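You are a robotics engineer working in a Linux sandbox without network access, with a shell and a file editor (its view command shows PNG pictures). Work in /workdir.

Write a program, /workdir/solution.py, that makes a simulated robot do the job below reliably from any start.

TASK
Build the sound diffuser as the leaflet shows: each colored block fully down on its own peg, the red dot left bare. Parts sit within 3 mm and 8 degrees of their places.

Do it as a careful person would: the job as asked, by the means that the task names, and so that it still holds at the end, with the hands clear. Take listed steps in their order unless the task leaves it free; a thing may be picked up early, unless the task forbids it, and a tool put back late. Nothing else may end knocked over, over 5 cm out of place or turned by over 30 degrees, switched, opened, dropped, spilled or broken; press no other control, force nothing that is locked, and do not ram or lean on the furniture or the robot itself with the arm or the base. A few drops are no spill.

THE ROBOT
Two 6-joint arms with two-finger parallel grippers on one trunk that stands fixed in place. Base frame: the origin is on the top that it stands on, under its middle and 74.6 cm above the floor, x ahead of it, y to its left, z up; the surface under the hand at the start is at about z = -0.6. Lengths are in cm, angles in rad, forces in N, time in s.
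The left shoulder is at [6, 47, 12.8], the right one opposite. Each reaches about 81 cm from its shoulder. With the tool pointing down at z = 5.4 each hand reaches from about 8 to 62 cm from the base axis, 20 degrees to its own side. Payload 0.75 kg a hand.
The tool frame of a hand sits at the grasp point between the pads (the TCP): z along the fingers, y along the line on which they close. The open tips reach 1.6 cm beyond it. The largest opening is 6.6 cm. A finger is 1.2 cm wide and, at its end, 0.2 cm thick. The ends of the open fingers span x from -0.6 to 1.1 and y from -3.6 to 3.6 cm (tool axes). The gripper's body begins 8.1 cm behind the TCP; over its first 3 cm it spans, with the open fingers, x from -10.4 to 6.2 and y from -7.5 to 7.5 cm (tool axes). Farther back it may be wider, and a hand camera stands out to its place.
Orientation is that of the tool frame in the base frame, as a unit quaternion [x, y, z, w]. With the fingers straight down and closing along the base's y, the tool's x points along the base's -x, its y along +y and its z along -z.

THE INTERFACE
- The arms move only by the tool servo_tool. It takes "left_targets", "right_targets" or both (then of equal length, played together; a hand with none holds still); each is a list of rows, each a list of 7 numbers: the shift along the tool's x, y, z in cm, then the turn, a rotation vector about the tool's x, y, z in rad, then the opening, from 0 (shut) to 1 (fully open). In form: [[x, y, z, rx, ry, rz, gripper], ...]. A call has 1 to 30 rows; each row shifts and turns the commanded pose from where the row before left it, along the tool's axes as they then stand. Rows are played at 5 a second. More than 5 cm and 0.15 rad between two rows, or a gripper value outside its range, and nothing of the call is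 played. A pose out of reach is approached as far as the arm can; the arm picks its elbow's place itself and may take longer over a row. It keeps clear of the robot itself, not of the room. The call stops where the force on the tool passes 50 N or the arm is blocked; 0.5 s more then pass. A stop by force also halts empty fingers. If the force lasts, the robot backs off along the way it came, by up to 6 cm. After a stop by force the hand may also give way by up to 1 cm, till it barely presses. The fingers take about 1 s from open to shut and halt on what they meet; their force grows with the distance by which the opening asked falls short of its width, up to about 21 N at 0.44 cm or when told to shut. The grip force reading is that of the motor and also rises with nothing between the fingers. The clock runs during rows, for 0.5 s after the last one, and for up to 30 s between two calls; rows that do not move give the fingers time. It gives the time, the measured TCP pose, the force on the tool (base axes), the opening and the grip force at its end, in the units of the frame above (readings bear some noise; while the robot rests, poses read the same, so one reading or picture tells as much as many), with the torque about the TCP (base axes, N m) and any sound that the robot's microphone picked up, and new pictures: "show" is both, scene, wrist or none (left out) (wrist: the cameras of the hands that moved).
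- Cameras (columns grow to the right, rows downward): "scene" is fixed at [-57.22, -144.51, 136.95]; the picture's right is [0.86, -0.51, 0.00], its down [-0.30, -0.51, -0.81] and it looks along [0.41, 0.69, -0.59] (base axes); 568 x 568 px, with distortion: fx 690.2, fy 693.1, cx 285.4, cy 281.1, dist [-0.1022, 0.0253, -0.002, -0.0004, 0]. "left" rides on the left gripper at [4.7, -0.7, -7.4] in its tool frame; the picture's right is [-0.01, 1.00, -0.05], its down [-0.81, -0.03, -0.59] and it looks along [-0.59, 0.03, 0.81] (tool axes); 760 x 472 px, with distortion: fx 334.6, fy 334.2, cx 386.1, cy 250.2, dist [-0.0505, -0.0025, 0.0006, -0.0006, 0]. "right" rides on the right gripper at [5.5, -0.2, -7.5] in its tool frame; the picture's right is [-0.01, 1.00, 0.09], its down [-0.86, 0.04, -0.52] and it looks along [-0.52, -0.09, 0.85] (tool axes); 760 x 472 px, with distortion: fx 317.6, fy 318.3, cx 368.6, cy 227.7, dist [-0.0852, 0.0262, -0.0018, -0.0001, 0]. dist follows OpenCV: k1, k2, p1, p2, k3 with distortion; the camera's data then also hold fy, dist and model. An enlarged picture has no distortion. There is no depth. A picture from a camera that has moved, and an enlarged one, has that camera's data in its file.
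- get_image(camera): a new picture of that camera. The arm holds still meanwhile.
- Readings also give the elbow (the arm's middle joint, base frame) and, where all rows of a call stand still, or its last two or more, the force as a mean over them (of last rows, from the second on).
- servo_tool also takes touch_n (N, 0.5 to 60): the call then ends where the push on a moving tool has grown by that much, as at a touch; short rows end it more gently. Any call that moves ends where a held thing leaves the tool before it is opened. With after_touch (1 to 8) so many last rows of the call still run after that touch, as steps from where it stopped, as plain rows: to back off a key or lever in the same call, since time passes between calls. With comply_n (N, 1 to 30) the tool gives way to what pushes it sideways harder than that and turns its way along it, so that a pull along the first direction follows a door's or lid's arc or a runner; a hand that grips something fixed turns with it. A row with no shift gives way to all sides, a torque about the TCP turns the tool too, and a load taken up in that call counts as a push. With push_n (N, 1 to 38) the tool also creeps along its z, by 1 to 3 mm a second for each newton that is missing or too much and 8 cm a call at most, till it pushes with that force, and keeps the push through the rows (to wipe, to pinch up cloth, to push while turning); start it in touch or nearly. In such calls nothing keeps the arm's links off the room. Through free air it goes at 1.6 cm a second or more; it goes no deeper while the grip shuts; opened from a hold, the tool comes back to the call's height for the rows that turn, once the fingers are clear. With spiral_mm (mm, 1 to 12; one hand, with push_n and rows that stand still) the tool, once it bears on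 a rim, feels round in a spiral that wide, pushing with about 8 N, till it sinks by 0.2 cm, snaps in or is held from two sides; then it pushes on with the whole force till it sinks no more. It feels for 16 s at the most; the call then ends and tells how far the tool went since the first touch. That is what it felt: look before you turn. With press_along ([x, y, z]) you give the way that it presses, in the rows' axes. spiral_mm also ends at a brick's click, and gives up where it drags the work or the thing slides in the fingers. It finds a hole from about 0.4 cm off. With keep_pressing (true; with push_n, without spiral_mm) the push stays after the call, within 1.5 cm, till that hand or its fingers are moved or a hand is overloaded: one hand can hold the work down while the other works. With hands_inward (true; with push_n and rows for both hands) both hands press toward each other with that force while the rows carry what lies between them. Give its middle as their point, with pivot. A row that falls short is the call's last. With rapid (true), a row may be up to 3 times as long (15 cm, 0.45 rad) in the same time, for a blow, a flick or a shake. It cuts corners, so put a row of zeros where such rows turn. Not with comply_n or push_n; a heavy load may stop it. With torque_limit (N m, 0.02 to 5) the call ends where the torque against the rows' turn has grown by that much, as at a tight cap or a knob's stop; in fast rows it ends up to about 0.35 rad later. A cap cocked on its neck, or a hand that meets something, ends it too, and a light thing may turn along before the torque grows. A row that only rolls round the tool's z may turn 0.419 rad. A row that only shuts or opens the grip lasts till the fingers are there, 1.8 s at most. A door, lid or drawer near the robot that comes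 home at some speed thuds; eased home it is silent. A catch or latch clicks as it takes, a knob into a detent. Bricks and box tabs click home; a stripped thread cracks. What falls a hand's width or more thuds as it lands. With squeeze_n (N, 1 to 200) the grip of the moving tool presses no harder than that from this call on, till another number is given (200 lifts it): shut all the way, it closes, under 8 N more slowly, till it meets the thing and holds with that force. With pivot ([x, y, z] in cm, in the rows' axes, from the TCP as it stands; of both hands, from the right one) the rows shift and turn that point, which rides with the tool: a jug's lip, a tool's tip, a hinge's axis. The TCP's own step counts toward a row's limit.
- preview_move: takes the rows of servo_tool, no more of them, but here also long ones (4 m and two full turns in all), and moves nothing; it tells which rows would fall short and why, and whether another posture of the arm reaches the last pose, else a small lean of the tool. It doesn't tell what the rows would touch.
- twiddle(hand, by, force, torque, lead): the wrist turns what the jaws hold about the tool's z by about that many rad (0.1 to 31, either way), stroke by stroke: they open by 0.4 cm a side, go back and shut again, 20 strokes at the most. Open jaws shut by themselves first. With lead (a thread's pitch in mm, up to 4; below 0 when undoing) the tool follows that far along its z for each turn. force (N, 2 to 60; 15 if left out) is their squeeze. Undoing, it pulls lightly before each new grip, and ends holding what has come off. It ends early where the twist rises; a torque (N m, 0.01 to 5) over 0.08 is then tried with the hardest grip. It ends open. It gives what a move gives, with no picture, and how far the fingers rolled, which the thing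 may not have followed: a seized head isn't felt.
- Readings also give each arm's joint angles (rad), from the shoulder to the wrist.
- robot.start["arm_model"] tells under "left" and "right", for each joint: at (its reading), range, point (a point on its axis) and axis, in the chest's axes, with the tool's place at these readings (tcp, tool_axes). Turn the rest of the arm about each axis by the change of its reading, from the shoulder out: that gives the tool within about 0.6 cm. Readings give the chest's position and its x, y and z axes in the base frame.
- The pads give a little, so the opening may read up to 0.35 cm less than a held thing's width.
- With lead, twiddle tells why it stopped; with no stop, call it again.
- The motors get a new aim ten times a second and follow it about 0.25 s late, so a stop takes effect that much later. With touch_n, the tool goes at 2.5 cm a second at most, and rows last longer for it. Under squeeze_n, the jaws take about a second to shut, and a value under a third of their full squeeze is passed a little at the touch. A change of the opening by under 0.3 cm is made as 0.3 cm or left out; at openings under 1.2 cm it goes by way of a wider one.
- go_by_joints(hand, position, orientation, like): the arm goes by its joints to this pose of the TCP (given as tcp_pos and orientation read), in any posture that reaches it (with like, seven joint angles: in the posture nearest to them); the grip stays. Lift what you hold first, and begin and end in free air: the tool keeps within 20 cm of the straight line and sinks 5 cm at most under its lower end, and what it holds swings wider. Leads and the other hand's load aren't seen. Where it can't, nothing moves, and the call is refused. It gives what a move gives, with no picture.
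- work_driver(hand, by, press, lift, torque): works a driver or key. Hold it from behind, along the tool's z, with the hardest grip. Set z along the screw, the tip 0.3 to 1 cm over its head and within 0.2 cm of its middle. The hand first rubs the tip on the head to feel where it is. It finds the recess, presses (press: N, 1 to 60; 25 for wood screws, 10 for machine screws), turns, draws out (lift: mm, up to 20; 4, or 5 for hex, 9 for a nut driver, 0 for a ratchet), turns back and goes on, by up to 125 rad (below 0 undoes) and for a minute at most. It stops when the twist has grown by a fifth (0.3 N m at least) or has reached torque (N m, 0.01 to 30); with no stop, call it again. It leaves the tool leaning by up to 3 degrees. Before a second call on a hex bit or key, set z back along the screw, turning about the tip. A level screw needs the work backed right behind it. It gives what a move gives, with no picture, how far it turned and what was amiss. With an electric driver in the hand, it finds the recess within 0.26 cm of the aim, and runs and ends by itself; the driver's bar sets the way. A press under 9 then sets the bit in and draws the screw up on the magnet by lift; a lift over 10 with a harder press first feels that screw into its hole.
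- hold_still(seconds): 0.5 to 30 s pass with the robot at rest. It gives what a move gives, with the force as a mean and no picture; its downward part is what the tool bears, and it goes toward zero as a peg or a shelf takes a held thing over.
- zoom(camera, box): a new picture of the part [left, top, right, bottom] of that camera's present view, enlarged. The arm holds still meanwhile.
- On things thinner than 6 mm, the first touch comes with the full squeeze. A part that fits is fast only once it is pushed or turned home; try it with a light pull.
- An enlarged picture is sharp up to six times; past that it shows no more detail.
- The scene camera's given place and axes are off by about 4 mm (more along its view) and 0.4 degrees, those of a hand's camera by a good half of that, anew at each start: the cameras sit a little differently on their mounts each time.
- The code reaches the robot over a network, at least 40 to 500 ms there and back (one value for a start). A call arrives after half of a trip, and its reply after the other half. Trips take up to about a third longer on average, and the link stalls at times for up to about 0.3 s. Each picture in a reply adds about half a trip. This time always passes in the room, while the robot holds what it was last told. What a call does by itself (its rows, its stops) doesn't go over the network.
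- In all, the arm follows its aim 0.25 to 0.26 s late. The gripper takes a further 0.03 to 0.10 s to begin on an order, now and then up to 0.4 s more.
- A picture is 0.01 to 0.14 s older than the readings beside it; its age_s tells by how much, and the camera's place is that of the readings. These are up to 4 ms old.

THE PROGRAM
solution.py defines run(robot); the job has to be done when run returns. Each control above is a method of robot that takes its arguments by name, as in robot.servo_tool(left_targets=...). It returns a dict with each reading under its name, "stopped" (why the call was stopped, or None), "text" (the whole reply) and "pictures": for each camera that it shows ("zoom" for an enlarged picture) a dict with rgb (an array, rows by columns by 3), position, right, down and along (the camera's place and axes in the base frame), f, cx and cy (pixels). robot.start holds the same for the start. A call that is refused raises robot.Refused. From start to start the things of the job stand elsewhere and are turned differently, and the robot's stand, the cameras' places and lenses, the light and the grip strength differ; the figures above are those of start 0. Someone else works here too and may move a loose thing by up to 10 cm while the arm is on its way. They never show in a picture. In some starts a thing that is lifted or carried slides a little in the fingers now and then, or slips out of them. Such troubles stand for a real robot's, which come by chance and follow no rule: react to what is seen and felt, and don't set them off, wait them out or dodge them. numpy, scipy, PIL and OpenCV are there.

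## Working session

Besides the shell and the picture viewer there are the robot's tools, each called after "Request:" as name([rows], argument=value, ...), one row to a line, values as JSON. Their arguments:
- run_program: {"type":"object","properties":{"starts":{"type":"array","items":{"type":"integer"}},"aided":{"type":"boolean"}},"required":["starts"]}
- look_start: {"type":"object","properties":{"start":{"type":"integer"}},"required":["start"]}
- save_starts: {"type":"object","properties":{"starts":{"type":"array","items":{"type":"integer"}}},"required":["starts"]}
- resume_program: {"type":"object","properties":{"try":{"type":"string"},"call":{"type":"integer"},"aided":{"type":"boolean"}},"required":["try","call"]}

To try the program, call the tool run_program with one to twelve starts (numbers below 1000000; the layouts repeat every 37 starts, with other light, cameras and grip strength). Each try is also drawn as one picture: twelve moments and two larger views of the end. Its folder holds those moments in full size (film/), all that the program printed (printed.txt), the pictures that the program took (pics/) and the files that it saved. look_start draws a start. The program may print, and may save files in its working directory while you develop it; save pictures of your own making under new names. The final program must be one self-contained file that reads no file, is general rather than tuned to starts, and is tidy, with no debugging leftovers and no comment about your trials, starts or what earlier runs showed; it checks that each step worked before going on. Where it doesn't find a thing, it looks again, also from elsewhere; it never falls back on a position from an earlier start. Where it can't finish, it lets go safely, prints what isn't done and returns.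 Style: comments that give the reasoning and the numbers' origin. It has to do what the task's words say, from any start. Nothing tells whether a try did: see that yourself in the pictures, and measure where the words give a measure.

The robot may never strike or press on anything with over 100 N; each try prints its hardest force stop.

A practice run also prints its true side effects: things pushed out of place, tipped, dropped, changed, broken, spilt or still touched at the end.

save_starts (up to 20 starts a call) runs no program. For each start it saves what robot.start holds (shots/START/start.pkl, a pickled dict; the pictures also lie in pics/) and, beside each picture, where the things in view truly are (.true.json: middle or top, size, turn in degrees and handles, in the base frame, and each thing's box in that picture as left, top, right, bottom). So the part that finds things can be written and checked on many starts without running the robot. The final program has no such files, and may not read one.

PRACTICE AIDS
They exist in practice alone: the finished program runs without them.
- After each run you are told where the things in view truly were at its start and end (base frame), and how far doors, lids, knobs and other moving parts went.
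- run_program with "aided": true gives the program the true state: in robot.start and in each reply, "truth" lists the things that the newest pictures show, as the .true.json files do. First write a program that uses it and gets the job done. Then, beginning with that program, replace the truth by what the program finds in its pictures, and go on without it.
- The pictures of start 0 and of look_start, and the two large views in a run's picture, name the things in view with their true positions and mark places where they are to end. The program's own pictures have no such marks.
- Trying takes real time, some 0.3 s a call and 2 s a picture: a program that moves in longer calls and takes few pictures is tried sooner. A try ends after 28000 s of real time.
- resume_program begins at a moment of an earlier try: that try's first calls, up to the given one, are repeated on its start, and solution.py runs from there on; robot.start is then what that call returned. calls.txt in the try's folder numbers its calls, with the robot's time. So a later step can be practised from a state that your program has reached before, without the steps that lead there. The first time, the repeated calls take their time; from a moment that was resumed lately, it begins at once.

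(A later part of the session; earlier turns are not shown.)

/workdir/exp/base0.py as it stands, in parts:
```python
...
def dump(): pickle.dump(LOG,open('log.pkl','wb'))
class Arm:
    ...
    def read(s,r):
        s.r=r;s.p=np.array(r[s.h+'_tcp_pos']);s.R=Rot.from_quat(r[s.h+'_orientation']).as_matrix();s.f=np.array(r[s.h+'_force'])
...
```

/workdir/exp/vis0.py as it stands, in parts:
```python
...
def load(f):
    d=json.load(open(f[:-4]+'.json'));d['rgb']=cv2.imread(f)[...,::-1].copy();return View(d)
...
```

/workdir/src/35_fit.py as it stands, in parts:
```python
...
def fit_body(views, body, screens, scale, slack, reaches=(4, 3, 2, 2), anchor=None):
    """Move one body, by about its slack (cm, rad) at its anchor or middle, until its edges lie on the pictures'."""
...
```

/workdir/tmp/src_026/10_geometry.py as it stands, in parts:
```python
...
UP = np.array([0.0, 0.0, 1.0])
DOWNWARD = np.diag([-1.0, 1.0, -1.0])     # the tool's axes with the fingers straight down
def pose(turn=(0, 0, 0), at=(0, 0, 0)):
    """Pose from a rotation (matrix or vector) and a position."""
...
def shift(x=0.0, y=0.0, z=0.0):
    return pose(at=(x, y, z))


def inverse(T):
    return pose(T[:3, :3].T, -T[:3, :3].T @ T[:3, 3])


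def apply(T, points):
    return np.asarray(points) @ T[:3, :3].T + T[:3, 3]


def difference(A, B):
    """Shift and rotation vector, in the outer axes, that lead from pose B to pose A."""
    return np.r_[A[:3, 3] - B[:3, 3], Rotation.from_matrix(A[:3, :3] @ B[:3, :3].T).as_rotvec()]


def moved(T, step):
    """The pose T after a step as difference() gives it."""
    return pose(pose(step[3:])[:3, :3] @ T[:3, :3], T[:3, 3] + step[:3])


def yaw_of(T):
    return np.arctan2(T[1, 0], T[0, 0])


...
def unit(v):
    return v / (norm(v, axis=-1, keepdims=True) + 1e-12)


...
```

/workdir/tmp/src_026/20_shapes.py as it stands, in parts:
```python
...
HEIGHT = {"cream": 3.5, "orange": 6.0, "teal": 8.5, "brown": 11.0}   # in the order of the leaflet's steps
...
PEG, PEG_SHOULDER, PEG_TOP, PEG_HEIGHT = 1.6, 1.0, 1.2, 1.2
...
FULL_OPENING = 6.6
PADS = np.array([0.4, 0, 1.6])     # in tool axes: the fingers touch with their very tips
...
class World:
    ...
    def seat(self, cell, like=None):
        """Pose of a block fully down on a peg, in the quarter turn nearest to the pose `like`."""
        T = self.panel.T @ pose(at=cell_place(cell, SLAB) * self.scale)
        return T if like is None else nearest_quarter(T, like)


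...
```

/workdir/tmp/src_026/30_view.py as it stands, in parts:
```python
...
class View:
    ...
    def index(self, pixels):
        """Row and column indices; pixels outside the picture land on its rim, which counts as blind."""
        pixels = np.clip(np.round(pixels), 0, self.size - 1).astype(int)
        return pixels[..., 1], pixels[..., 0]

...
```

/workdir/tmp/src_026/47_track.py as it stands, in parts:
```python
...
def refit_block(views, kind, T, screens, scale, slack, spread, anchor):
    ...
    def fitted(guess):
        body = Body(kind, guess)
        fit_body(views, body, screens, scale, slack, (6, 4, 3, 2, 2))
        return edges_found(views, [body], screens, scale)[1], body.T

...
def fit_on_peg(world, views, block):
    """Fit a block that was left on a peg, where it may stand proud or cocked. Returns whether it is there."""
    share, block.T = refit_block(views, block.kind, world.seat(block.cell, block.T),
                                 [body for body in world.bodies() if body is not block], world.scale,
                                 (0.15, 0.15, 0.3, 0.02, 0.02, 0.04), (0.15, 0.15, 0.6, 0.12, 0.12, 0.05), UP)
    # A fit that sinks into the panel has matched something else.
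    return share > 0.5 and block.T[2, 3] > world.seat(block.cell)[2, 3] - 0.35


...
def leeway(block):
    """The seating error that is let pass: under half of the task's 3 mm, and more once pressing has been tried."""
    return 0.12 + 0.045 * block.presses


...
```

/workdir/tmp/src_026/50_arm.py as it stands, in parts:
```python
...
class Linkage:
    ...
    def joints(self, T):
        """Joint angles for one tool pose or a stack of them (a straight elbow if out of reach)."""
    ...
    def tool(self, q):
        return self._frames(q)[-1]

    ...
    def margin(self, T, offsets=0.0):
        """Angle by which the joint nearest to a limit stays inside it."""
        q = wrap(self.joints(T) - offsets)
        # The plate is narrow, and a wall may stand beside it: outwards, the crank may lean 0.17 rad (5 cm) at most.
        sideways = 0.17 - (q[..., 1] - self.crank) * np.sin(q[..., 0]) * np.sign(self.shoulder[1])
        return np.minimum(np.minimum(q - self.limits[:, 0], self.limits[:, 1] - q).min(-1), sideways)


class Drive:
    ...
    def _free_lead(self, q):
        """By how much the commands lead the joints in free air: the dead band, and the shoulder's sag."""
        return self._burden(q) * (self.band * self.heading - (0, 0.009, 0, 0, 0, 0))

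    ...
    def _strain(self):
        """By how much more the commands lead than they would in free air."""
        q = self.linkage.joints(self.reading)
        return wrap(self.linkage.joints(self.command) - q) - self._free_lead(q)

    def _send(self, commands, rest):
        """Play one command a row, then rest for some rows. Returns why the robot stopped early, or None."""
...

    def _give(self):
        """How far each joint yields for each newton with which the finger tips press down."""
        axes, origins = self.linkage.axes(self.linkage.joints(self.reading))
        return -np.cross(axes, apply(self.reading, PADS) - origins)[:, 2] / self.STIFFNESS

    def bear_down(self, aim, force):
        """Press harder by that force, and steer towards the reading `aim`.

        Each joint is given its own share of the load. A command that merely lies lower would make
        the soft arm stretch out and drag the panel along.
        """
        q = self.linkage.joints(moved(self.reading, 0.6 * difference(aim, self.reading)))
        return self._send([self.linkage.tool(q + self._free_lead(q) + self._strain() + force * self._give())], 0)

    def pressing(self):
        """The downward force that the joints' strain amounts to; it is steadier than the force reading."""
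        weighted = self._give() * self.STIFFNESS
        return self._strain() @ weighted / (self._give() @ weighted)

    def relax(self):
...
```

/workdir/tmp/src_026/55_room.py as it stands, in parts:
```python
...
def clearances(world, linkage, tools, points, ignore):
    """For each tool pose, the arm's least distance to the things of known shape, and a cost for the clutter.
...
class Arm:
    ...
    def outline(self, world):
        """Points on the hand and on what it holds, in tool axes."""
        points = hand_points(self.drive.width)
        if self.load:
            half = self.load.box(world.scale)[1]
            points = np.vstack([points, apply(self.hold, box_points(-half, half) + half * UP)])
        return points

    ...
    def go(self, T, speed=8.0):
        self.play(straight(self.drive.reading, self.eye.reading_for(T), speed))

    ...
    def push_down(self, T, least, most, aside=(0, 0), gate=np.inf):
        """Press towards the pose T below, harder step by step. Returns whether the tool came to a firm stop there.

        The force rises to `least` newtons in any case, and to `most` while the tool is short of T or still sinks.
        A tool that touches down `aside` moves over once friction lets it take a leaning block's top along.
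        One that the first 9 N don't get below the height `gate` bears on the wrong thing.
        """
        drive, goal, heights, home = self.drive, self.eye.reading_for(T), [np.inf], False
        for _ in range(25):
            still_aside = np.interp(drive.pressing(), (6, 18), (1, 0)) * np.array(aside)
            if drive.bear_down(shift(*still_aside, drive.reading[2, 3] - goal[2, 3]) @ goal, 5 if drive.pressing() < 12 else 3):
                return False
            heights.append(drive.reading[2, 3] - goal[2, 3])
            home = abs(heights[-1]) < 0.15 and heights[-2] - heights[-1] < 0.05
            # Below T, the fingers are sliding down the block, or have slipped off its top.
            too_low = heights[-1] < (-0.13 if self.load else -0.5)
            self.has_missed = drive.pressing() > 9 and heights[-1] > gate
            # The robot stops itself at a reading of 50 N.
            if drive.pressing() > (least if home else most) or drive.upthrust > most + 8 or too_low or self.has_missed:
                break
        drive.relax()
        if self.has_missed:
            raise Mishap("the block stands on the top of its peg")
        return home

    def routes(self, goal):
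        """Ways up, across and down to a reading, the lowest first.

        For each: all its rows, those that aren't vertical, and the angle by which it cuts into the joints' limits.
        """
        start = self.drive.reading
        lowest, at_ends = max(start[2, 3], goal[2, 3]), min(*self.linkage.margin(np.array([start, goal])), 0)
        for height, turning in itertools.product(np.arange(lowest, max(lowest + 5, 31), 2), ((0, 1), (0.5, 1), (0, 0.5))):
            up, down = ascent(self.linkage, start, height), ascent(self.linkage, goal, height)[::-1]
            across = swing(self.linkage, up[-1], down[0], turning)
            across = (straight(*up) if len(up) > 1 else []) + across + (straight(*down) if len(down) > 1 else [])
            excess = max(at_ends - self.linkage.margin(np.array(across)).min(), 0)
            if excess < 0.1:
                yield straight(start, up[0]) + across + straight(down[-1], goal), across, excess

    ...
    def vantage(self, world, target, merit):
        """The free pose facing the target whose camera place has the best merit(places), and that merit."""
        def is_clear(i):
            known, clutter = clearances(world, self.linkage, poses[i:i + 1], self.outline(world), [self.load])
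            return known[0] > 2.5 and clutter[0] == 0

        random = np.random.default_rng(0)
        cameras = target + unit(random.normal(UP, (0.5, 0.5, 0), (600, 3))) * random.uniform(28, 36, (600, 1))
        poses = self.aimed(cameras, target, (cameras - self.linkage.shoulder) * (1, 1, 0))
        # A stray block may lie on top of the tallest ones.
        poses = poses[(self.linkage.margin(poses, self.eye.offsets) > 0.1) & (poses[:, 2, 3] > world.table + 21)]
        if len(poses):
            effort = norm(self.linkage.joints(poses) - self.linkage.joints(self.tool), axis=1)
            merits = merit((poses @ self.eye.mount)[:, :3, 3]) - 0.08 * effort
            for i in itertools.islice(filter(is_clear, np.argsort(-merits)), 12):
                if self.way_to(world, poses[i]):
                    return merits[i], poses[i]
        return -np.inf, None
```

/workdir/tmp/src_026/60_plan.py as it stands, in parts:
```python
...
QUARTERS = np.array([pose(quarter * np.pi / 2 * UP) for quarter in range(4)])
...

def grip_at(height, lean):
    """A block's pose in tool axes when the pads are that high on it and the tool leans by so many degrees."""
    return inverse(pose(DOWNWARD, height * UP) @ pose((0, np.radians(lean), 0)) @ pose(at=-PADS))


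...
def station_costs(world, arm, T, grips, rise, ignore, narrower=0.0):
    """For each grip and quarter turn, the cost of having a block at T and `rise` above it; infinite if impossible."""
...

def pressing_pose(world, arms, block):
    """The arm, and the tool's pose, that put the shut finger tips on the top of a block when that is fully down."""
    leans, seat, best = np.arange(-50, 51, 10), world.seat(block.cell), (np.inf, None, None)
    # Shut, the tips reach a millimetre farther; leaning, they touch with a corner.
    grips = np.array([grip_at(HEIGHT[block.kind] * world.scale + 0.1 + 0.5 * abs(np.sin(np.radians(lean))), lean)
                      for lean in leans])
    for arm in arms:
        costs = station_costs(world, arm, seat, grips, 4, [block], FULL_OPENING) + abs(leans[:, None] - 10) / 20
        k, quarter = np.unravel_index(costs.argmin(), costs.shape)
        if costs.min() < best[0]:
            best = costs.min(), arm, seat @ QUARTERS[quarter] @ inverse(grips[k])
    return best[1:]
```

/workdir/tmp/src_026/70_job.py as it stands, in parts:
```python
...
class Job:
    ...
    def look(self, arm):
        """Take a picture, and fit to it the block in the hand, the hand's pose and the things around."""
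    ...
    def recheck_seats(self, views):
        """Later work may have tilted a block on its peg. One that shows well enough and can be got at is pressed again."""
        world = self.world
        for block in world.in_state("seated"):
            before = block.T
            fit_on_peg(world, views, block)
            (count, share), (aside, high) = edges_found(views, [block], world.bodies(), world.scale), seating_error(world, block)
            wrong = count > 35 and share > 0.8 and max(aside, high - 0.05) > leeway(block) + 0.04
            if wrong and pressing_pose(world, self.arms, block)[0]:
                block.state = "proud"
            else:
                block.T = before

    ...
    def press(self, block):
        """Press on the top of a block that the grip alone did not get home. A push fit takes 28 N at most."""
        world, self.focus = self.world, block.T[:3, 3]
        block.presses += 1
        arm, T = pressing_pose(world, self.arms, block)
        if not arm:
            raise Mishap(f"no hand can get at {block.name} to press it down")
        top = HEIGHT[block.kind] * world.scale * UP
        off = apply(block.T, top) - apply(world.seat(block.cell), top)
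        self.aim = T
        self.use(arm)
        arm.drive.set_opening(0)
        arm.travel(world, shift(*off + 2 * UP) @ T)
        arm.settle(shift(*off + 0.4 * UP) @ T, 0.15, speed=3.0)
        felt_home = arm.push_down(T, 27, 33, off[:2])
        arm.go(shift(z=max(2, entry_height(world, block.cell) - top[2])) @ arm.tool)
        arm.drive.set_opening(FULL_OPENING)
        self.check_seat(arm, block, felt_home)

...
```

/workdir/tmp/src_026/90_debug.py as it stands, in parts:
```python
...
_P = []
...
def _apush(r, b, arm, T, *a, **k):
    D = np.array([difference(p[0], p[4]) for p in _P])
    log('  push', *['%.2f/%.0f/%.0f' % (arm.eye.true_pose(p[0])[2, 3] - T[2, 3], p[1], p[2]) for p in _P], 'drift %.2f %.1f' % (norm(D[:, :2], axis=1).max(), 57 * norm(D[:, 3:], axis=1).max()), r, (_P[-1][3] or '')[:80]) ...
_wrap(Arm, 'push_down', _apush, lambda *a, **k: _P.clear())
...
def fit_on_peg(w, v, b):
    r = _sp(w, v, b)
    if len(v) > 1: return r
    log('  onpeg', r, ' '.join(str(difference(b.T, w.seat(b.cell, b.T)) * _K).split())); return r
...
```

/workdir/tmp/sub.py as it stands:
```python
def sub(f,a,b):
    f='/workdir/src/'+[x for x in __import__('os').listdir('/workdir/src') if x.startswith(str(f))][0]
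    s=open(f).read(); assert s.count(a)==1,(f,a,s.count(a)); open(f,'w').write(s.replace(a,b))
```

View /workdir/tmp/a.png

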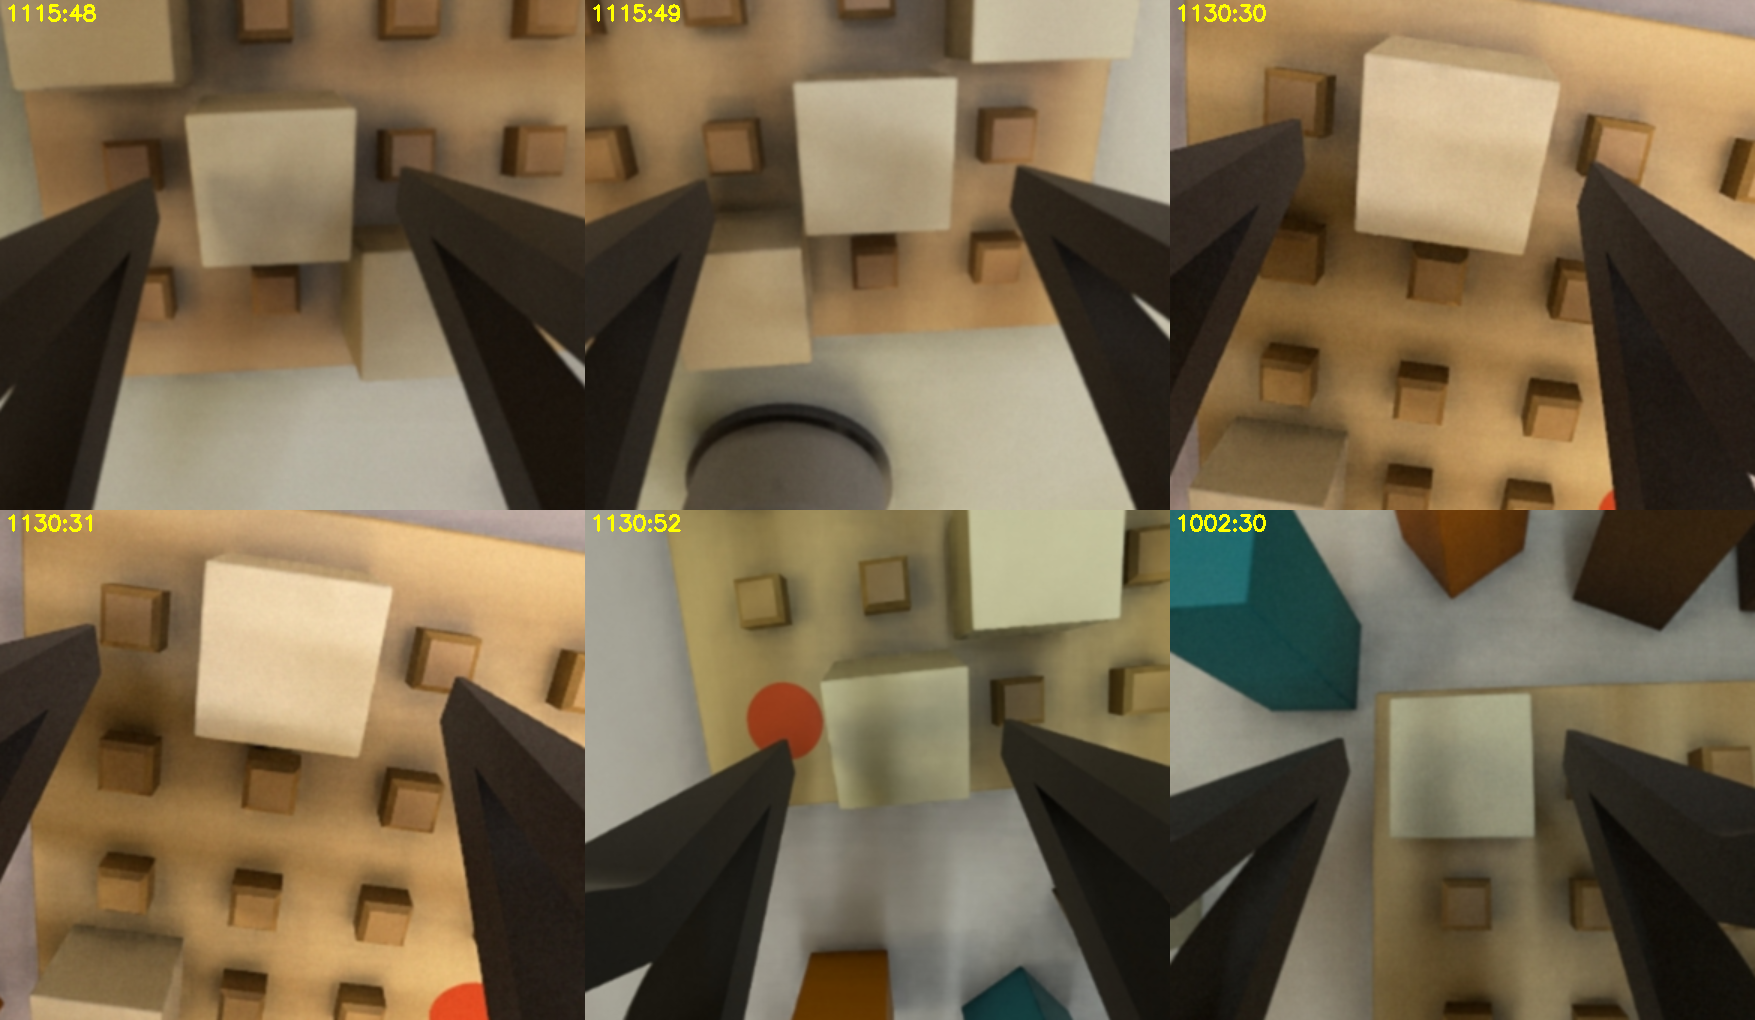

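```bash
cd /workdir && grep -n "upthrust" src/*.py | cut -c1-150; cat tmp/h1.py | cut -c1-250; cat src/10_geometry.py src/00_head.py
```

```text
src/50_arm.py:82:        self.width, self.upthrust = reply[self.side + "_grip_width"], reply[self.side + "_force"][2]
src/50_arm.py:143:        landed = way[2] < 0 and miss[2] > 0.9 + 0.05 * norm(way) and self.upthrust > 0
src/50_arm.py:173:        if self.pressing() < 25 or self.upthrust > 0.3 * self.pressing():
src/55_room.py:143:            if drive.pressing() > (least if home else most) or drive.upthrust > most + 8 or too_low or self.has_missed:
src/90_debug.py:45:_wrap(Drive, 'bear_down', lambda r, b, d, aim, f: _P.append((d.reading, d.pressing(), d.upthrust, r, aim)))
src/90_debug.py:66:    miss = difference(d.reading, path[-1]); _F.append((d.side, b, path[-1], d.reading, d.band, d._strain(), len(path), d.upthrust, 
exec(open('/workdir/exp/dev.py').read())
import os
rows=[]
for run in sorted(glob.glob('/workdir/runs/0*')):
    if not os.path.exists(run+'/more.pkl') or run.split('/')[-1][:3]<sys.argv[1]: continue
    try:
        F,T=pickle.load(open(run+'/more.pkl','rb'));R=pickle.load(open(run+'/rec.pkl','rb'))[0]
    except Exception as e: continue
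    seq=[]
    for n,r in enumerate(R):
        if 'after' not in r or not T.get(n): continue
        h=[b for b in r['after'] if b[2]=='held']
        if not h:
            if seq: rows.append((run.split('/')[-1],seq));seq=[]
            continue
        k,B=h[0][:2];s=r['scale']
        P=r['after'][0][1];tp=[t for t in T[n] if 'panel' in t['name']]
        mid=apply(B,HEIGHT[k]*s/2*UP)
        c=[t for t in T[n] if k in t['name']]
        if not c: continue
        t=min(c,key=lambda t:norm(np.array(t['centre'])-mid))
        if norm(np.array(t['centre'])-mid)>2: continue
        H=r['hold'];H0=r['hold0']
        seq.append((n,k,apply(inverse(H),r['mount'][:3,3])[0]/(BLOCK*s/2),np.degrees(np.arctan2(H[0,2],-H[2,2])),np.degrees(np.arccos(B[2,2])),t['tilt'],np.degrees(np.arctan2(H0[0,2],-H0[2,2]))))
out=[]
for run,seq in rows:
    l=seq[-1]
    if len(seq)>3: out.append((l[2],run,l[0],l[1],seq[0][6],seq[0][3],l[3],np.mean([x[4] for x in seq[-3:]]),np.mean([x[5] for x in seq[-3:]])))
out.sort()
A=np.array([(o[0],o[-1]-o[-2]) for o in out])
for a,b in zip([-9,-3,-2,-1.5,-1.1,-.5,0,.5,1.1,1.5],[-3,-2,-1.5,-1.1,-.5,0,.5,1.1,1.5,9]):
    m=(A[:,0]>a)&(A[:,0]<=b)
    if m.any(): print(a,b,m.sum(),A[m,1].mean().round(2),A[m,1].max().round(2))
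for o in out:
    if o[0]>-1.15: print('%.2f %s %d %s grasp %.1f first %.1f last %.1f est %.1f true %.1f'%o)
# ---------------------------------------------------------------- poses (4 x 4 matrices)

UP = np.array([0.0, 0.0, 1.0])
DOWNWARD = np.diag([-1.0, 1.0, -1.0])     # the tool's axes with the fingers straight down


def pose(turn=(0, 0, 0), at=(0, 0, 0)):
    """Pose from a rotation (matrix or vector) and a position."""
    T = np.eye(4)
    turn = np.asarray(turn, float)
    T[:3, :3] = turn if turn.ndim == 2 else cv2.Rodrigues(turn)[0]
    T[:3, 3] = at
    return T


def shift(x=0.0, y=0.0, z=0.0):
    return pose(at=(x, y, z))


def inverse(T):
    return pose(T[:3, :3].T, -T[:3, :3].T @ T[:3, 3])


def apply(T, points):
    return np.asarray(points) @ T[:3, :3].T + T[:3, 3]


def difference(A, B):
    """Shift and rotation vector, in the outer axes, that lead from pose B to pose A."""
    return np.r_[A[:3, 3] - B[:3, 3], Rotation.from_matrix(A[:3, :3] @ B[:3, :3].T).as_rotvec()]


def moved(T, step):
    """The pose T after a step as difference() gives it."""
    return pose(pose(step[3:])[:3, :3] @ T[:3, :3], T[:3, 3] + step[:3])


def yaw_of(T):
    return np.arctan2(T[1, 0], T[0, 0])


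def wrap(angle, period=2 * np.pi):
    return (angle + period / 2) % period - period / 2


def unit(v):
    return v / (norm(v, axis=-1, keepdims=True) + 1e-12)


def box_distance(points, T, half):
    """Distance to a box with that pose and those half sizes; negative inside."""
    beyond = abs(apply(inverse(T), points)) - half
    return norm(np.maximum(beyond, 0), axis=-1) + np.minimum(beyond.max(-1), 0)
import itertools
from collections import namedtuple

import cv2
import numpy as np
from numpy.linalg import norm
from scipy import ndimage
from scipy.spatial.transform import Rotation
```

```bash
cd /workdir && python3 - <<'E'
exec(open('tmp/sub.py').read())
sub(50,'self.width, self.upthrust = reply[self.side + "_grip_width"], reply[self.side + "_force"][2]','self.width, self.force = reply[self.side + "_grip_width"], np.array(reply[self.side + "_force"])')
sub(50,'and self.upthrust > 0\n','and self.force[2] > 0\n')
sub(50,'or self.upthrust > 0.3','or self.force[2] > 0.3')
sub(50,'''    def _give(self):
        """How far each joint yields for each newton with which the finger tips press down."""
        axes, origins = self.linkage.axes(self.linkage.joints(self.reading))
        return -np.cross(axes, apply(self.reading, PADS) - origins)[:, 2] / self.STIFFNESS

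    def bear_down(self, aim, force):
        """Press harder by that force, and steer towards the reading `aim`.
''','''    def _give(self, tool):
        """How far each joint yields for each newton with which the finger tips press down, with the tool there."""
        axes, origins = self.linkage.axes(self.linkage.joints(tool))
        return -np.cross(axes, apply(tool, PADS) - origins)[:, 2] / self.STIFFNESS

    def bear_down(self, aim, force, tool):
        """Press harder by that force, and steer towards the reading `aim`; `tool` is the tool's true pose.
''')
sub(50,'''        q = self.linkage.joints(moved(self.reading, 0.6 * difference(aim, self.reading)))
        return self._send([self.linkage.tool(q + self._free_lead(q) + self._strain() + force * self._give())], 0)
''','''        # The joints' friction changes with the load, which draws the tool in by about 0.1 mm a newton.
        out = 0.01 * force * unit((tool[:3, 3] - self.linkage.shoulder)[:2])
        q = self.linkage.joints(shift(*out) @ moved(self.reading, 0.6 * difference(aim, self.reading)))
        return self._send([self.linkage.tool(q + self._free_lead(q) + self._strain() + force * self._give(tool))], 0)
''')
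sub(50,'''        weighted = self._give() * self.STIFFNESS
        return self._strain() @ weighted / (self._give() @ weighted)
''','''        give = self._give(self.reading)
        return (self._strain() * self.STIFFNESS) @ give / ((give * self.STIFFNESS) @ give)
''')
sub(55,'''            if drive.bear_down(shift(*still_aside, drive.reading[2, 3] - goal[2, 3]) @ goal, 5 if drive.pressing() < 12 else 3):
                return False
''','''            aim = shift(*still_aside, drive.reading[2, 3] - goal[2, 3]) @ goal
            if drive.bear_down(aim, 5 if drive.pressing() < 12 else 3, self.tool):
                return False
''')
sub(55,'''            # The robot stops itself at a reading of 50 N.
            if drive.pressing() > (least if home else most) or drive.upthrust > most + 8 or too_low or self.has_missed:
''','''            # The force reading includes the joints' friction. At 50 N the robot stops itself.
            enough = drive.pressing() > (least if home else most) or drive.force[2] > most + 8 or norm(drive.force) > 43
            if enough or too_low or self.has_missed:
''')
sub(55,'''        def is_clear(i):
            known, clutter = clearances(world, self.linkage, poses[i:i + 1], self.outline(world), [self.load])
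            return known[0] > 2.5 and clutter[0] == 0

''','')
sub(55,'''            for i in itertools.islice(filter(is_clear, np.argsort(-merits)), 12):''','''            for i in itertools.islice((i for i in np.argsort(-merits) if self.is_free(world, poses[i], 2.5)), 12):''')
sub(55,'''    def routes(self, goal):''','''    def is_free(self, world, T, room):
        """Whether the arm reaches a pose, and has that much room there."""
        known, clutter = clearances(world, self.linkage, T[None], self.outline(world), [self.load])
        return known[0] > room and clutter[0] == 0 and self.linkage.margin(T, self.eye.offsets) > 0.05

    def routes(self, goal):''')
sub(60,'''def grip_at(height, lean):
    """A block's pose in tool axes when the pads are that high on it and the tool leans by so many degrees."""
    return inverse(pose(DOWNWARD, height * UP) @ pose((0, np.radians(lean), 0)) @ pose(at=-PADS))
''','''def grip_at(height, lean, point=PADS):
    """A block's pose in tool axes when a point of the tool is that high on it and the tool leans by so many degrees."""
    return inverse(pose(DOWNWARD, height * UP) @ pose((0, np.radians(lean), 0)) @ pose(at=-point))
''')
s=open('src/60_plan.py').read();s=s[:s.index('def pressing_pose')]+'''def pressing_point(block, scale):
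    """Where to press a block, in its own axes: on its top, towards the high side if it leans, but over the peg.

    A leaning block turns about its low edge, so the force there is levered up by as much as 1.4 times.
    """
    return np.r_[np.clip(20 * block.T[2, :2], -PEG / 2, PEG / 2), HEIGHT[block.kind]] * scale


def pressing_pose(world, arms, block):
    """The arm, and the tool's pose, that put the shut finger tips on that point when the block is fully down."""
    leans, best = np.arange(-50, 51, 10), (np.inf, None, None)
    spot = world.seat(block.cell, block.T) @ pose(at=pressing_point(block, world.scale))
    # Shut, the tips reach a millimetre farther; leaning, they touch with a corner.
    grips = np.array([grip_at(0, lean, PADS + (-0.5 * np.sign(lean), 0, 0.1)) for lean in leans])
    for arm in arms:
        costs = station_costs(world, arm, spot, grips, 4, [block], FULL_OPENING) + abs(leans[:, None] - 10) / 20
        k, quarter = np.unravel_index(costs.argmin(), costs.shape)
        if costs.min() < best[0]:
            best = costs.min(), arm, spot @ QUARTERS[quarter] @ inverse(grips[k])
    return best[1:]
''';open('src/60_plan.py','w').write(s)
sub(70,'''        top = HEIGHT[block.kind] * world.scale * UP
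        off = apply(block.T, top) - apply(world.seat(block.cell), top)
''','''        top = pressing_point(block, world.scale)
        off = apply(block.T, top) - apply(world.seat(block.cell, block.T), top)
''')
sub(70,'''        world = self.world
        if not fit_on_peg(world, [self.look(arm)], block):
''','''        world, views = self.world, [self.look(arm)]
        # From here a cream block shows little but its top. Its lean is clear only from where a side shows too.
        for turn in (0, 0.8, -0.8, 2.4, -2.4) if block.kind == "cream" else ():
            T = shift(*apply(pose((yaw_of(arm.tool) + turn) * UP), (4, 0, 1))) @ arm.tool
            if arm.is_free(world, T, 1.5):
                arm.go(T)
                views.append(self.look(arm))
                break
        if not fit_on_peg(world, views, block):
''')
sub(47,'fit_body(views, body, screens, scale, slack, (6, 4, 3, 2, 2))','fit_body(views, body, screens, scale, slack, (6, 4, 3, 2, 2), anchor)')
sub(47,'(0.15, 0.15, 0.3, 0.02, 0.02, 0.04), (0.15, 0.15, 0.6, 0.12, 0.12, 0.05), UP)','(0.06, 0.06, 0.3, 0.05, 0.05, 0.04), (0.15, 0.15, 0.6, 0.12, 0.12, 0.05),\n                                 PEG_HEIGHT / 2 * UP)')
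sub(47,'0.12 + 0.045 * block.presses','0.12 + 0.03 * block.presses')
sub(90,"lambda r, b, d, aim, f: _P.append((d.reading, d.pressing(), d.upthrust, r, aim)))","lambda r, b, d, aim, f, tool: _P.append((d.reading, d.pressing(), d.force[2], r, aim, d.force, tool, d.linkage.shoulder, d._strain(), d._give(tool))))\n_PP = []")
sub(90,"len(path), d.upthrust,","len(path), d.force[2],")
sub(90,"    D = np.array([difference(p[0], p[4]) for p in _P])\n","    D = np.array([difference(p[0], p[4]) for p in _P]); _PP.append((arm.load and arm.load.kind, list(_P), a)); pickle.dump(_PP, open('push.pkl', 'wb'))\n")
sub(90,"    if len(v) > 1: return r","    if len(v) > 2: return r")
E
grep -n "^PEG\|^BLOCK\|^PADS" src/*.py; ./build.sh debug
```

```text
src/20_shapes.py:6:BLOCK, BLOCK_ROUNDING, HOLE = 4.0, 0.08, 1.75
src/20_shapes.py:8:PEG, PEG_SHOULDER, PEG_TOP, PEG_HEIGHT = 1.6, 1.0, 1.2, 1.2
src/20_shapes.py:11:PEG_CELLS = [cell for cell in CELLS if cell != DOT_CELL]
src/20_shapes.py:16:PADS = np.array([0.4, 0, 1.6])     # in tool axes: the fingers touch with their very tips
2413 solution.py
```

Request:
run_program(starts=[1127,1130,1131,1115,1133,1135], aided=true)

```text
start 1127: the program ran to its end; ended at 1139 s after 725 calls; force stops 0; side effects: none; picture: runs/028_start1127/film.png
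truly, at the start (base frame, cm): diffuser panel middle [33.5, 12.3, 1.4], turned 165.0 degrees; cream block middle [16.5, 29.2, 1.5], turned -101.0 degrees; cream block middle [10.3, -8.3, 1.5], turned -169.0 degrees; cream block middle [13.3, 8.1, 1.5], turned 127.0 degrees; cream block middle [9.7, 31.8, 1.5], turned -171.0 degrees; orange block middle [27.7, 30.8, 2.9], turned -165.0 degrees; orange block middle [25.5, -11.8, 2.9], turned -63.0 degrees; orange block middle [31.2, -4.6, 2.9], turned -95.0 degrees; orange block middle [32.0, 40.4, 2.9], turned 140.0 degrees; teal block middle [37.7, 29.6, 4.2], turned -91.0 degrees; teal block middle [36.1, -17.2, 4.2], turned 158.0 degrees; teal block middle [45.1, -2.8, 4.2], turned 86.0 degrees; teal block middle [44.7, -10.6, 4.2], turned -139.0 degrees; brown block middle [44.3, 27.6, 5.5], turned -114.0 degrees; brown block middle [41.7, 43.5, 5.5], turned -101.0 degrees; brown block middle [38.1, -6.4, 5.5], turned -90.0 degrees
truly, at the end (base frame, cm): diffuser panel middle [33.5, 12.3, 1.4], turned 164.0 degrees; cream block middle [33.9, 5.1, 3.8], turned 165.0 degrees; cream block middle [30.7, 10.7, 3.8], turned 74.0 degrees; cream block middle [27.5, 16.4, 3.8], turned -16.0 degrees; cream block middle [41.9, 17.1, 3.8], turned 74.0 degrees; orange block middle [25.0, 7.6, 5.1], turned 75.0 degrees; orange block middle [36.3, 13.9, 5.1], turned -16.0 degrees; orange block middle [39.4, 8.3, 5.2], turned -106.0 degrees; orange block middle [33.1, 19.6, 5.1], turned 75.0 degrees; teal block middle [26.2, 12.0, 6.4], turned 164.0 degrees; teal block middle [37.6, 18.3, 6.5], turned -15.0 degrees; teal block middle [32.0, 15.1, 6.5], turned -106.0 degrees; teal block middle [38.3, 3.9, 6.4], turned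 165.0 degrees; brown block middle [35.1, 9.5, 7.8], turned 74.0 degrees; brown block middle [29.4, 6.3, 7.8], turned 74.0 degrees; brown block middle [40.7, 12.7, 7.8], turned -16.0 degrees
The diffuser is built.
views 186 real 1476 cpu 92

start 1130: the program ran to its end; ended at 1656 s after 903 calls; force stops 0; side effects: none; picture: runs/028_start1130/film.png
truly, at the start (base frame, cm): diffuser panel middle [38.8, 8.2, 1.6], turned -87.0 degrees; cream block middle [12.0, 9.9, 1.7], turned 152.0 degrees; cream block middle [7.8, -7.4, 1.7], turned 103.0 degrees; cream block middle [29.0, -8.8, 1.7], turned -40.0 degrees; cream block middle [34.1, 37.7, 1.7], turned -78.0 degrees; orange block middle [27.6, 22.7, 3.0], turned -148.0 degrees; orange block middle [31.7, -19.5, 3.0], turned -108.0 degrees; orange block middle [34.5, -12.6, 3.0], turned -87.0 degrees; orange block middle [48.1, 32.5, 3.0], turned -103.0 degrees; teal block middle [37.5, 25.0, 4.2], turned -114.0 degrees; teal block middle [41.0, -22.3, 4.2], turned 18.0 degrees; teal block middle [42.9, -14.2, 4.2], turned 132.0 degrees; teal block middle [47.6, -19.8, 4.2], turned 168.0 degrees; brown block middle [47.7, 23.7, 5.5], turned 5.0 degrees; brown block middle [42.0, 30.1, 5.5], turned 91.0 degrees; brown block middle [46.8, -7.9, 5.5], turned -62.0 degrees
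truly, at the end (base frame, cm): diffuser panel middle [38.8, 8.2, 1.6], turned -87.0 degrees; cream block middle [45.2, 10.7, 3.9], turned 3.0 degrees; cream block middle [37.1, 1.6, 3.8], turned 93.0 degrees; cream block middle [32.0, 14.2, 3.8], turned 93.0 degrees; cream block middle [41.1, 6.2, 3.8], turned -177.0 degrees; orange block middle [40.6, 14.7, 5.1], turned -176.0 degrees; orange block middle [45.7, 2.1, 5.1], turned -87.0 degrees; orange block middle [32.6, 5.6, 5.1], turned -177.0 degrees; orange block middle [36.6, 10.2, 5.1], turned -176.0 degrees; teal block middle [44.9, 15.0, 6.3], turned 3.0 degrees; teal block middle [32.3, 9.9, 6.3], turned -176.0 degrees; teal block middle [41.5, 1.9, 6.4], turned -177.0 degrees; teal block middle [36.9, 5.9, 6.4], turned -176.0 degrees; brown block middle [36.3, 14.6, 7.6], turned 94.0 degrees; brown block middle [45.4, 6.4, 7.6], turned 3.0 degrees; brown block middle [40.9, 10.4, 7.6], turned -87.0 degrees
Looking again: stopped in row 5 (left hand): the held thing left the tool; the commanded pose is now the measured one
Looking again: stopped in row 5 (right hand): the held thing left the tool; the commanded pose is now the measured one
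The diffuser is built.
views 213 real 1992 cpu 125

start 1131: the program ran to its end; ended at 1254 s after 677 calls; force stops 0; side effects: none; picture: runs/028_start1131/film.png
truly, at the start (base frame, cm): diffuser panel middle [31.9, 10.8, 1.0], turned 2.0 degrees; cream block middle [27.0, 31.4, 1.1], turned -79.0 degrees; cream block middle [19.4, -17.6, 1.1], turned -75.0 degrees; cream block middle [16.0, 1.1, 1.1], turned -113.0 degrees; cream block middle [15.0, 31.0, 1.1], turned 32.0 degrees; orange block middle [39.8, -6.0, 2.4], turned -90.0 degrees; orange block middle [33.6, -14.7, 2.4], turned -146.0 degrees; orange block middle [33.6, -4.7, 2.4], turned -92.0 degrees; orange block middle [51.1, 33.7, 2.4], turned 66.0 degrees; teal block middle [48.3, -7.9, 3.7], turned 2.0 degrees; teal block middle [53.2, 21.9, 3.7], turned -98.0 degrees; teal block middle [40.5, -13.6, 3.7], turned -99.0 degrees; teal block middle [31.8, 39.0, 3.7], turned 147.0 degrees; brown block middle [34.1, 27.4, 5.0], turned 170.0 degrees; brown block middle [52.3, -26.9, 5.0], turned -22.0 degrees; brown block middle [38.6, 32.5, 5.0], turned -131.0 degrees
truly, at the end (base frame, cm): diffuser panel middle [31.8, 10.8, 1.0], turned 2.0 degrees; cream block middle [29.3, 17.5, 3.3], turned 92.0 degrees; cream block middle [25.3, 3.8, 3.3], turned 2.0 degrees; cream block middle [38.7, 8.8, 3.4], turned 2.0 degrees; cream block middle [34.0, 13.1, 3.3], turned -88.0 degrees; orange block middle [34.3, 4.1, 4.6], turned -88.0 degrees; orange block middle [29.7, 8.5, 4.6], turned 1.0 degrees; orange block middle [25.0, 12.8, 4.6], turned 92.0 degrees; orange block middle [38.4, 17.8, 4.6], turned 92.0 degrees; teal block middle [38.5, 13.3, 5.9],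 turned -178.0 degrees; teal block middle [24.9, 17.3, 5.9], turned 92.0 degrees; teal block middle [29.8, 3.9, 6.0], turned 92.0 degrees; teal block middle [34.2, 8.6, 5.9], turned -178.0 degrees; brown block middle [29.5, 13.0, 7.2], turned -88.0 degrees; brown block middle [25.2, 8.3, 7.2], turned 92.0 degrees; brown block middle [33.9, 17.6, 7.2], turned -88.0 degrees
The diffuser is built.
views 172 real 1504 cpu 85

start 1115: the program ran to its end; ended at 1174 s after 775 calls; force stops 0; side effects: none; picture: runs/028_start1115/film.png
truly, at the start (base frame, cm): diffuser panel middle [19.2, 7.7, 1.0], turned -151.0 degrees; cream block middle [9.1, 25.9, 1.1], turned -99.0 degrees; cream block middle [29.7, -9.9, 1.1], turned 23.0 degrees; cream block middle [19.5, -11.0, 1.1], turned 138.0 degrees; cream block middle [19.4, 26.4, 1.1], turned 142.0 degrees; orange block middle [31.3, 30.4, 2.3], turned 18.0 degrees; orange block middle [42.5, 15.5, 2.3], turned -31.0 degrees; orange block middle [39.4, -1.8, 2.3], turned -97.0 degrees; orange block middle [33.1, 20.3, 2.3], turned -110.0 degrees; teal block middle [41.3, -11.6, 3.5], turned 97.0 degrees; teal block middle [39.1, -21.7, 3.5], turned 26.0 degrees; teal block middle [46.5, -0.7, 3.5], turned 167.0 degrees; teal block middle [34.8, 43.0, 3.5], turned -10.0 degrees; brown block middle [39.1, 22.9, 4.8], turned 16.0 degrees; brown block middle [44.6, 9.0, 4.8], turned -74.0 degrees; brown block middle [49.7, -15.4, 4.8], turned 169.0 degrees
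truly, at the end (base frame, cm): diffuser panel middle [19.2, 7.7, 1.0], turned -151.0 degrees; cream block middle [21.7, 16.5, 3.2], turned -151.0 degrees; cream block middle [24.2, 3.1, 3.2], turned -61.0 degrees; cream block middle [12.6, 6.4, 3.2], turned 29.0 degrees; cream block middle [18.4, 4.8, 3.2], turned -151.0 degrees; orange block middle [14.2, 12.3, 4.4], turned -61.0 degrees; orange block middle [16.7, -1.0, 4.4], turned -151.0 degrees; orange block middle [25.9, 9.0, 4.4], turned -61.0 degrees; orange block middle [20.0, 10.6, 4.4], turned -151.0 degrees; teal block middle [27.9, 5.2, 5.7], turned -62.0 degrees; teal block middle [14.6, 2.7, 5.7], turned -151.0 degrees; teal block middle [16.3, 8.6, 5.6], turned 29.0 degrees; teal block middle [18.0, 14.4, 5.7], turned -151.0 degrees; brown block middle [22.1, 6.9, 6.9], turned -151.0 degrees; brown block middle [23.8, 12.7, 6.9], turned 119.0 degrees; brown block middle [20.5, 1.0, 6.9], turned -151.0 degrees
The diffuser is built.
views 178 real 1407 cpu 89

start 1133: the program ran to its end; ended at 1094 s after 590 calls; force stops 0; side effects: none; picture: runs/028_start1133/film.png
truly, at the start (base frame, cm): diffuser panel middle [35.1, 3.1, 1.6], turned -83.0 degrees; cream block middle [12.1, 18.7, 1.7], turned 52.0 degrees; cream block middle [20.5, -20.8, 1.7], turned 66.0 degrees; cream block middle [15.6, -1.2, 1.7], turned -76.0 degrees; cream block middle [19.0, 34.2, 1.7], turned 145.0 degrees; orange block middle [43.1, 20.2, 2.9], turned 140.0 degrees; orange block middle [43.0, -24.4, 2.9], turned 64.0 degrees; orange block middle [40.5, -14.8, 2.9], turned 26.0 degrees; orange block middle [33.8, -21.2, 2.9], turned 101.0 degrees; teal block middle [29.3, 18.8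, 4.2], turned 156.0 degrees; teal block middle [40.8, 28.8, 4.2], turned 61.0 degrees; teal block middle [50.1, -22.5, 4.2], turned 76.0 degrees; teal block middle [39.7, 38.7, 4.2], turned 128.0 degrees; brown block middle [34.1, 25.4, 5.4], turned -8.0 degrees; brown block middle [32.0, -12.5, 5.4], turned 0.0 degrees; brown block middle [46.2, -11.3, 5.4], turned -61.0 degrees
truly, at the end (base frame, cm): diffuser panel middle [34.9, 3.2, 1.6], turned -82.0 degrees; cream block middle [37.3, 1.3, 3.8], turned -82.0 degrees; cream block middle [41.0, 6.2, 3.8], turned -172.0 degrees; cream block middle [27.6, 8.7, 3.8], turned -82.0 degrees; cream block middle [33.6, -3.5, 3.8], turned 98.0 degrees; orange block middle [36.1, 9.9, 5.0], turned 98.0 degrees; orange block middle [32.4, 5.0, 5.0], turned -173.0 degrees; orange block middle [28.8, 0.1, 5.0], turned 97.0 degrees; orange block middle [42.1, -2.4, 5.1], turned -172.0 degrees; teal block middle [28.2, 4.5, 6.3], turned 8.0 degrees; teal block middle [33.0, 0.8, 6.3], turned -82.0 degrees; teal block middle [37.9, -3.0, 6.3], turned 8.0 degrees; teal block middle [40.4, 10.4, 6.3], turned 8.0 degrees; brown block middle [36.7, 5.6, 7.5], turned 98.0 degrees; brown block middle [31.8, 9.3, 7.5], turned 98.0 degrees; brown block middle [41.6, 1.9, 7.5], turned 7.0 degrees
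Looking again: the cream block is not where it was
The diffuser is built.
views 180 real 1435 cpu 90

start 1135: the program ran to its end; ended at 1569 s after 917 calls; force stops 0; side effects: none; picture: runs/028_start1135/film.png
truly, at the start (base frame, cm): diffuser panel middle [31.3, 8.5, 1.4], turned -94.0 degrees; cream block middle [26.1, 27.1, 1.6], turned -66.0 degrees; cream block middle [29.1, -22.9, 1.6], turned 145.0 degrees; cream block middle [12.4, 3.2, 1.6], turned 84.0 degrees; cream block middle [16.1, 33.5, 1.6], turned 112.0 degrees; orange block middle [35.0, 26.9, 2.8], turned -114.0 degrees; orange block middle [39.9, -17.5, 2.8], turned 151.0 degrees; orange block middle [26.6, -10.9, 2.8], turned -96.0 degrees; orange block middle [48.0, -1.7, 2.8], turned 18.0 degrees; teal block middle [42.0, 24.9, 4.1], turned 112.0 degrees; teal block middle [47.2, -13.0, 4.1], turned -29.0 degrees; teal block middle [42.0, 33.6, 4.1], turned -175.0 degrees; teal block middle [49.9, 29.9, 4.1], turned -133.0 degrees; brown block middle [41.1, -24.2, 5.4], turned 4.0 degrees; brown block middle [51.7, -24.5, 5.4], turned 12.0 degrees; brown block middle [51.6, 22.2, 5.4], turned -97.0 degrees
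truly, at the end (base frame, cm): diffuser panel middle [31.3, 8.5, 1.4], turned -94.0 degrees; cream block middle [25.1, 15.6, 3.7], turned -94.0 degrees; cream block middle [33.4, 6.1, 3.7], turned -4.0 degrees; cream block middle [38.2, 10.2, 3.8], turned -94.0 degrees; cream block middle [28.6, 1.9, 3.7], turned -4.0 degrees; orange block middle [34.0, 15.0, 5.0], turned 176.0 degrees; orange block middle [24.5, 6.7, 5.0], turned -94.0 degrees; orange block middle [37.6, 1.3, 5.1], turned 86.0 degrees; orange block middle [29.3, 10.8, 5.0], turned 86.0 degrees; teal block middle [28.9, 6.4, 6.3], turned -3.0 degrees; teal block middle [33.1, 1.6, 6.4], turned 86.0 degrees; teal block middle [24.8, 11.1, 6.4], turned 86.0 degrees; teal block middle [38.5, 14.7, 6.3], turned 176.0 degrees; brown block middle [33.7, 10.5, 7.7], turned 177.0 degrees; brown block middle [37.8, 5.8, 7.6], turned 86.0 degrees; brown block middle [29.6, 15.3, 7.6], turned -94.0 degrees
Looking again: the orange block is not where it was
The diffuser is built.
views 196 real 2033 cpu 98
```

```bash
cd /workdir; python3 tmp/chk.py runs/028_*; python3 tmp/pr2.py runs/028_* 2>tmp/o1; wc -l < tmp/o1; python3 tmp/pr3.py runs/028_* 2>&1| head -8; cat > tmp/pu.py <<'E'
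exec(open('/workdir/exp/dev.py').read())
for run in sys.argv[1:]:
    rows=[]
    for kind,P,a in pickle.load(open(run+'/push.pkl','rb')):
        if P[-1][1]<16: continue
        tool=P[0][6];rad=unit((tool[:3,3]-P[0][7])*(1,1,0));B=np.array([rad,np.cross(UP,rad),UP])
        D=np.array([B@difference(p[0],p[4])[:3] for p in P]);F=np.array([B@p[5] for p in P])
        if kind is None and norm(a[2])>.2: continue
        rows.append((kind is None,tool[:3,0]@rad,D[-2:,0].mean(),D[-2:,1].mean(),*(F[-1]-F[0]),norm(F,axis=1).max()))
    A=np.array(rows)
    for pr in (0,1):
      for sg in (1,-1):
        B=A[(A[:,0]==pr)&(A[:,1]*sg>0)]
        if len(B): print(run[-4:],'press' if pr else 'ins  ',sg,len(B),B[:,2:].mean(0),B[:,2:4].std(0))
E
python3 tmp/pu.py runs/028_*
```

```text
028_start1115 15 CBOTTOBCOTCB.CTO OK worst 0.10 teal[2 1] maxz 0.02 tilt [1, 1, 2] top3 [0.08 0.08 0.1 ]
028_start1127 15 CBOTTOBCOTCB.CTO OK worst 0.17 orange[0 2] maxz 0.12 tilt [1, 1, 1] top3 [0.1  0.13 0.17]
028_start1130 15 CBOTTOBCOTCB.CTO OK worst 0.20 teal[3 2] maxz 0.10 tilt [1, 2, 2] top3 [0.14 0.16 0.2 ]
028_start1131 15 CBOTTOBCOTCB.CTO OK worst 0.12 teal[0 3] maxz 0.09 tilt [1, 1, 1] top3 [0.11 0.11 0.12]
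028_start1133 15 CBOTTOBCOTCB.CTO OK worst 0.12 orange[3 3] maxz 0.05 tilt [0, 1, 2] top3 [0.11 0.11 0.12]
028_start1135 15 CBOTTOBCOTCB.CTO OK worst 0.15 teal[1 0] maxz 0.11 tilt [1, 1, 1] top3 [0.14 0.14 0.15]
1130 o lean  20 -0.74  0.04 z 0.32 T 0.25/ 8 ->  0.37  0.01 z 0.16 T 0.15/3 0.08/30/35
1130 o lean  20  0.37  0.01 z 0.16 T 0.15/ 3 ->  0.09  0.23 z 0.08 T 0.05/2 0.10/28/26
1130 t lean  20 -0.68 -0.04 z 0.19 T 0.20/ 5 ->  0.27 -0.02 z 0.07 T 0.10/2 0.08/27/20
1135 t lean  10  0.46 -0.01 z 0.54 T 0.51/ 1 -> -0.79  0.02 z 0.22 T 0.21/5 0.13/28/32
26
Traceback (most recent call last):
  File "/workdir/tmp/pr3.py", line 17, in <module>
    for name,B in (('easy',A[A[:,5]<16]),('hard',A[A[:,5]>=16])):
                             ~^^^^^
IndexError: too many indices for array: array is 1-dimensional, but 2 were indexed
1115 ins   1 6 [-0.14 -0.01 -5.52 -0.99 16.13 30.86] [0.1  0.19]
1115 ins   -1 9 [-0.    0.02  2.13  0.54 16.91 29.57] [0.07 0.07]
1127 ins   1 8 [-0.17 -0.11  6.33 -2.02 21.55 32.82] [0.09 0.04]
1127 ins   -1 5 [ 0.04  0.02  5.87  0.36 21.   32.5 ] [0.06 0.05]
1127 press 1 1 [-0.09 -0.11 -9.44 -0.59 25.2  35.51] [0. 0.]
1130 ins   1 10 [-0.22 -0.07 -0.66 -0.46 18.73 30.59] [0.09 0.19]
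1130 ins   -1 5 [ 0.04  0.04  5.33  0.94 15.86 29.51] [0.06 0.09]
1130 press 1 1 [ -0.1   -0.07 -35.33   3.26  18.    28.9 ] [0. 0.]
1130 press -1 1 [-0.01  0.   -6.   -0.38 42.4  46.41] [0. 0.]
1131 ins   1 10 [-0.06  0.    4.87  0.19 18.56 33.32] [0.04 0.04]
1131 ins   -1 5 [ 0.06  0.01  2.74  0.36 23.42 36.04] [0.02 0.02]
1131 press 1 2 [-0.11  0.   -3.2   0.51 31.5  40.31] [0.01 0.01]
1131 press -1 1 [ 0.    0.09  5.87 -1.16 35.2  45.54] [0. 0.]
1133 ins   1 2 [-0.11 -0.05 24.28  1.68 24.5  31.52] [0.03 0.02]
1133 press -1 1 [ -0.16  -0.1  -20.85   0.53  29.7   32.2 ] [0. 0.]
1135 ins   1 9 [-0.29 -0.16 -0.33 -0.93 16.27 27.85] [0.11 0.15]
1135 ins   -1 4 [ 0.06  0.02  5.59 -0.24 12.68 25.03] [0.11 0.11]
1135 press -1 2 [ 0.05 -0.01  1.82 -0.77 30.25 40.87] [0.  0.1]
```

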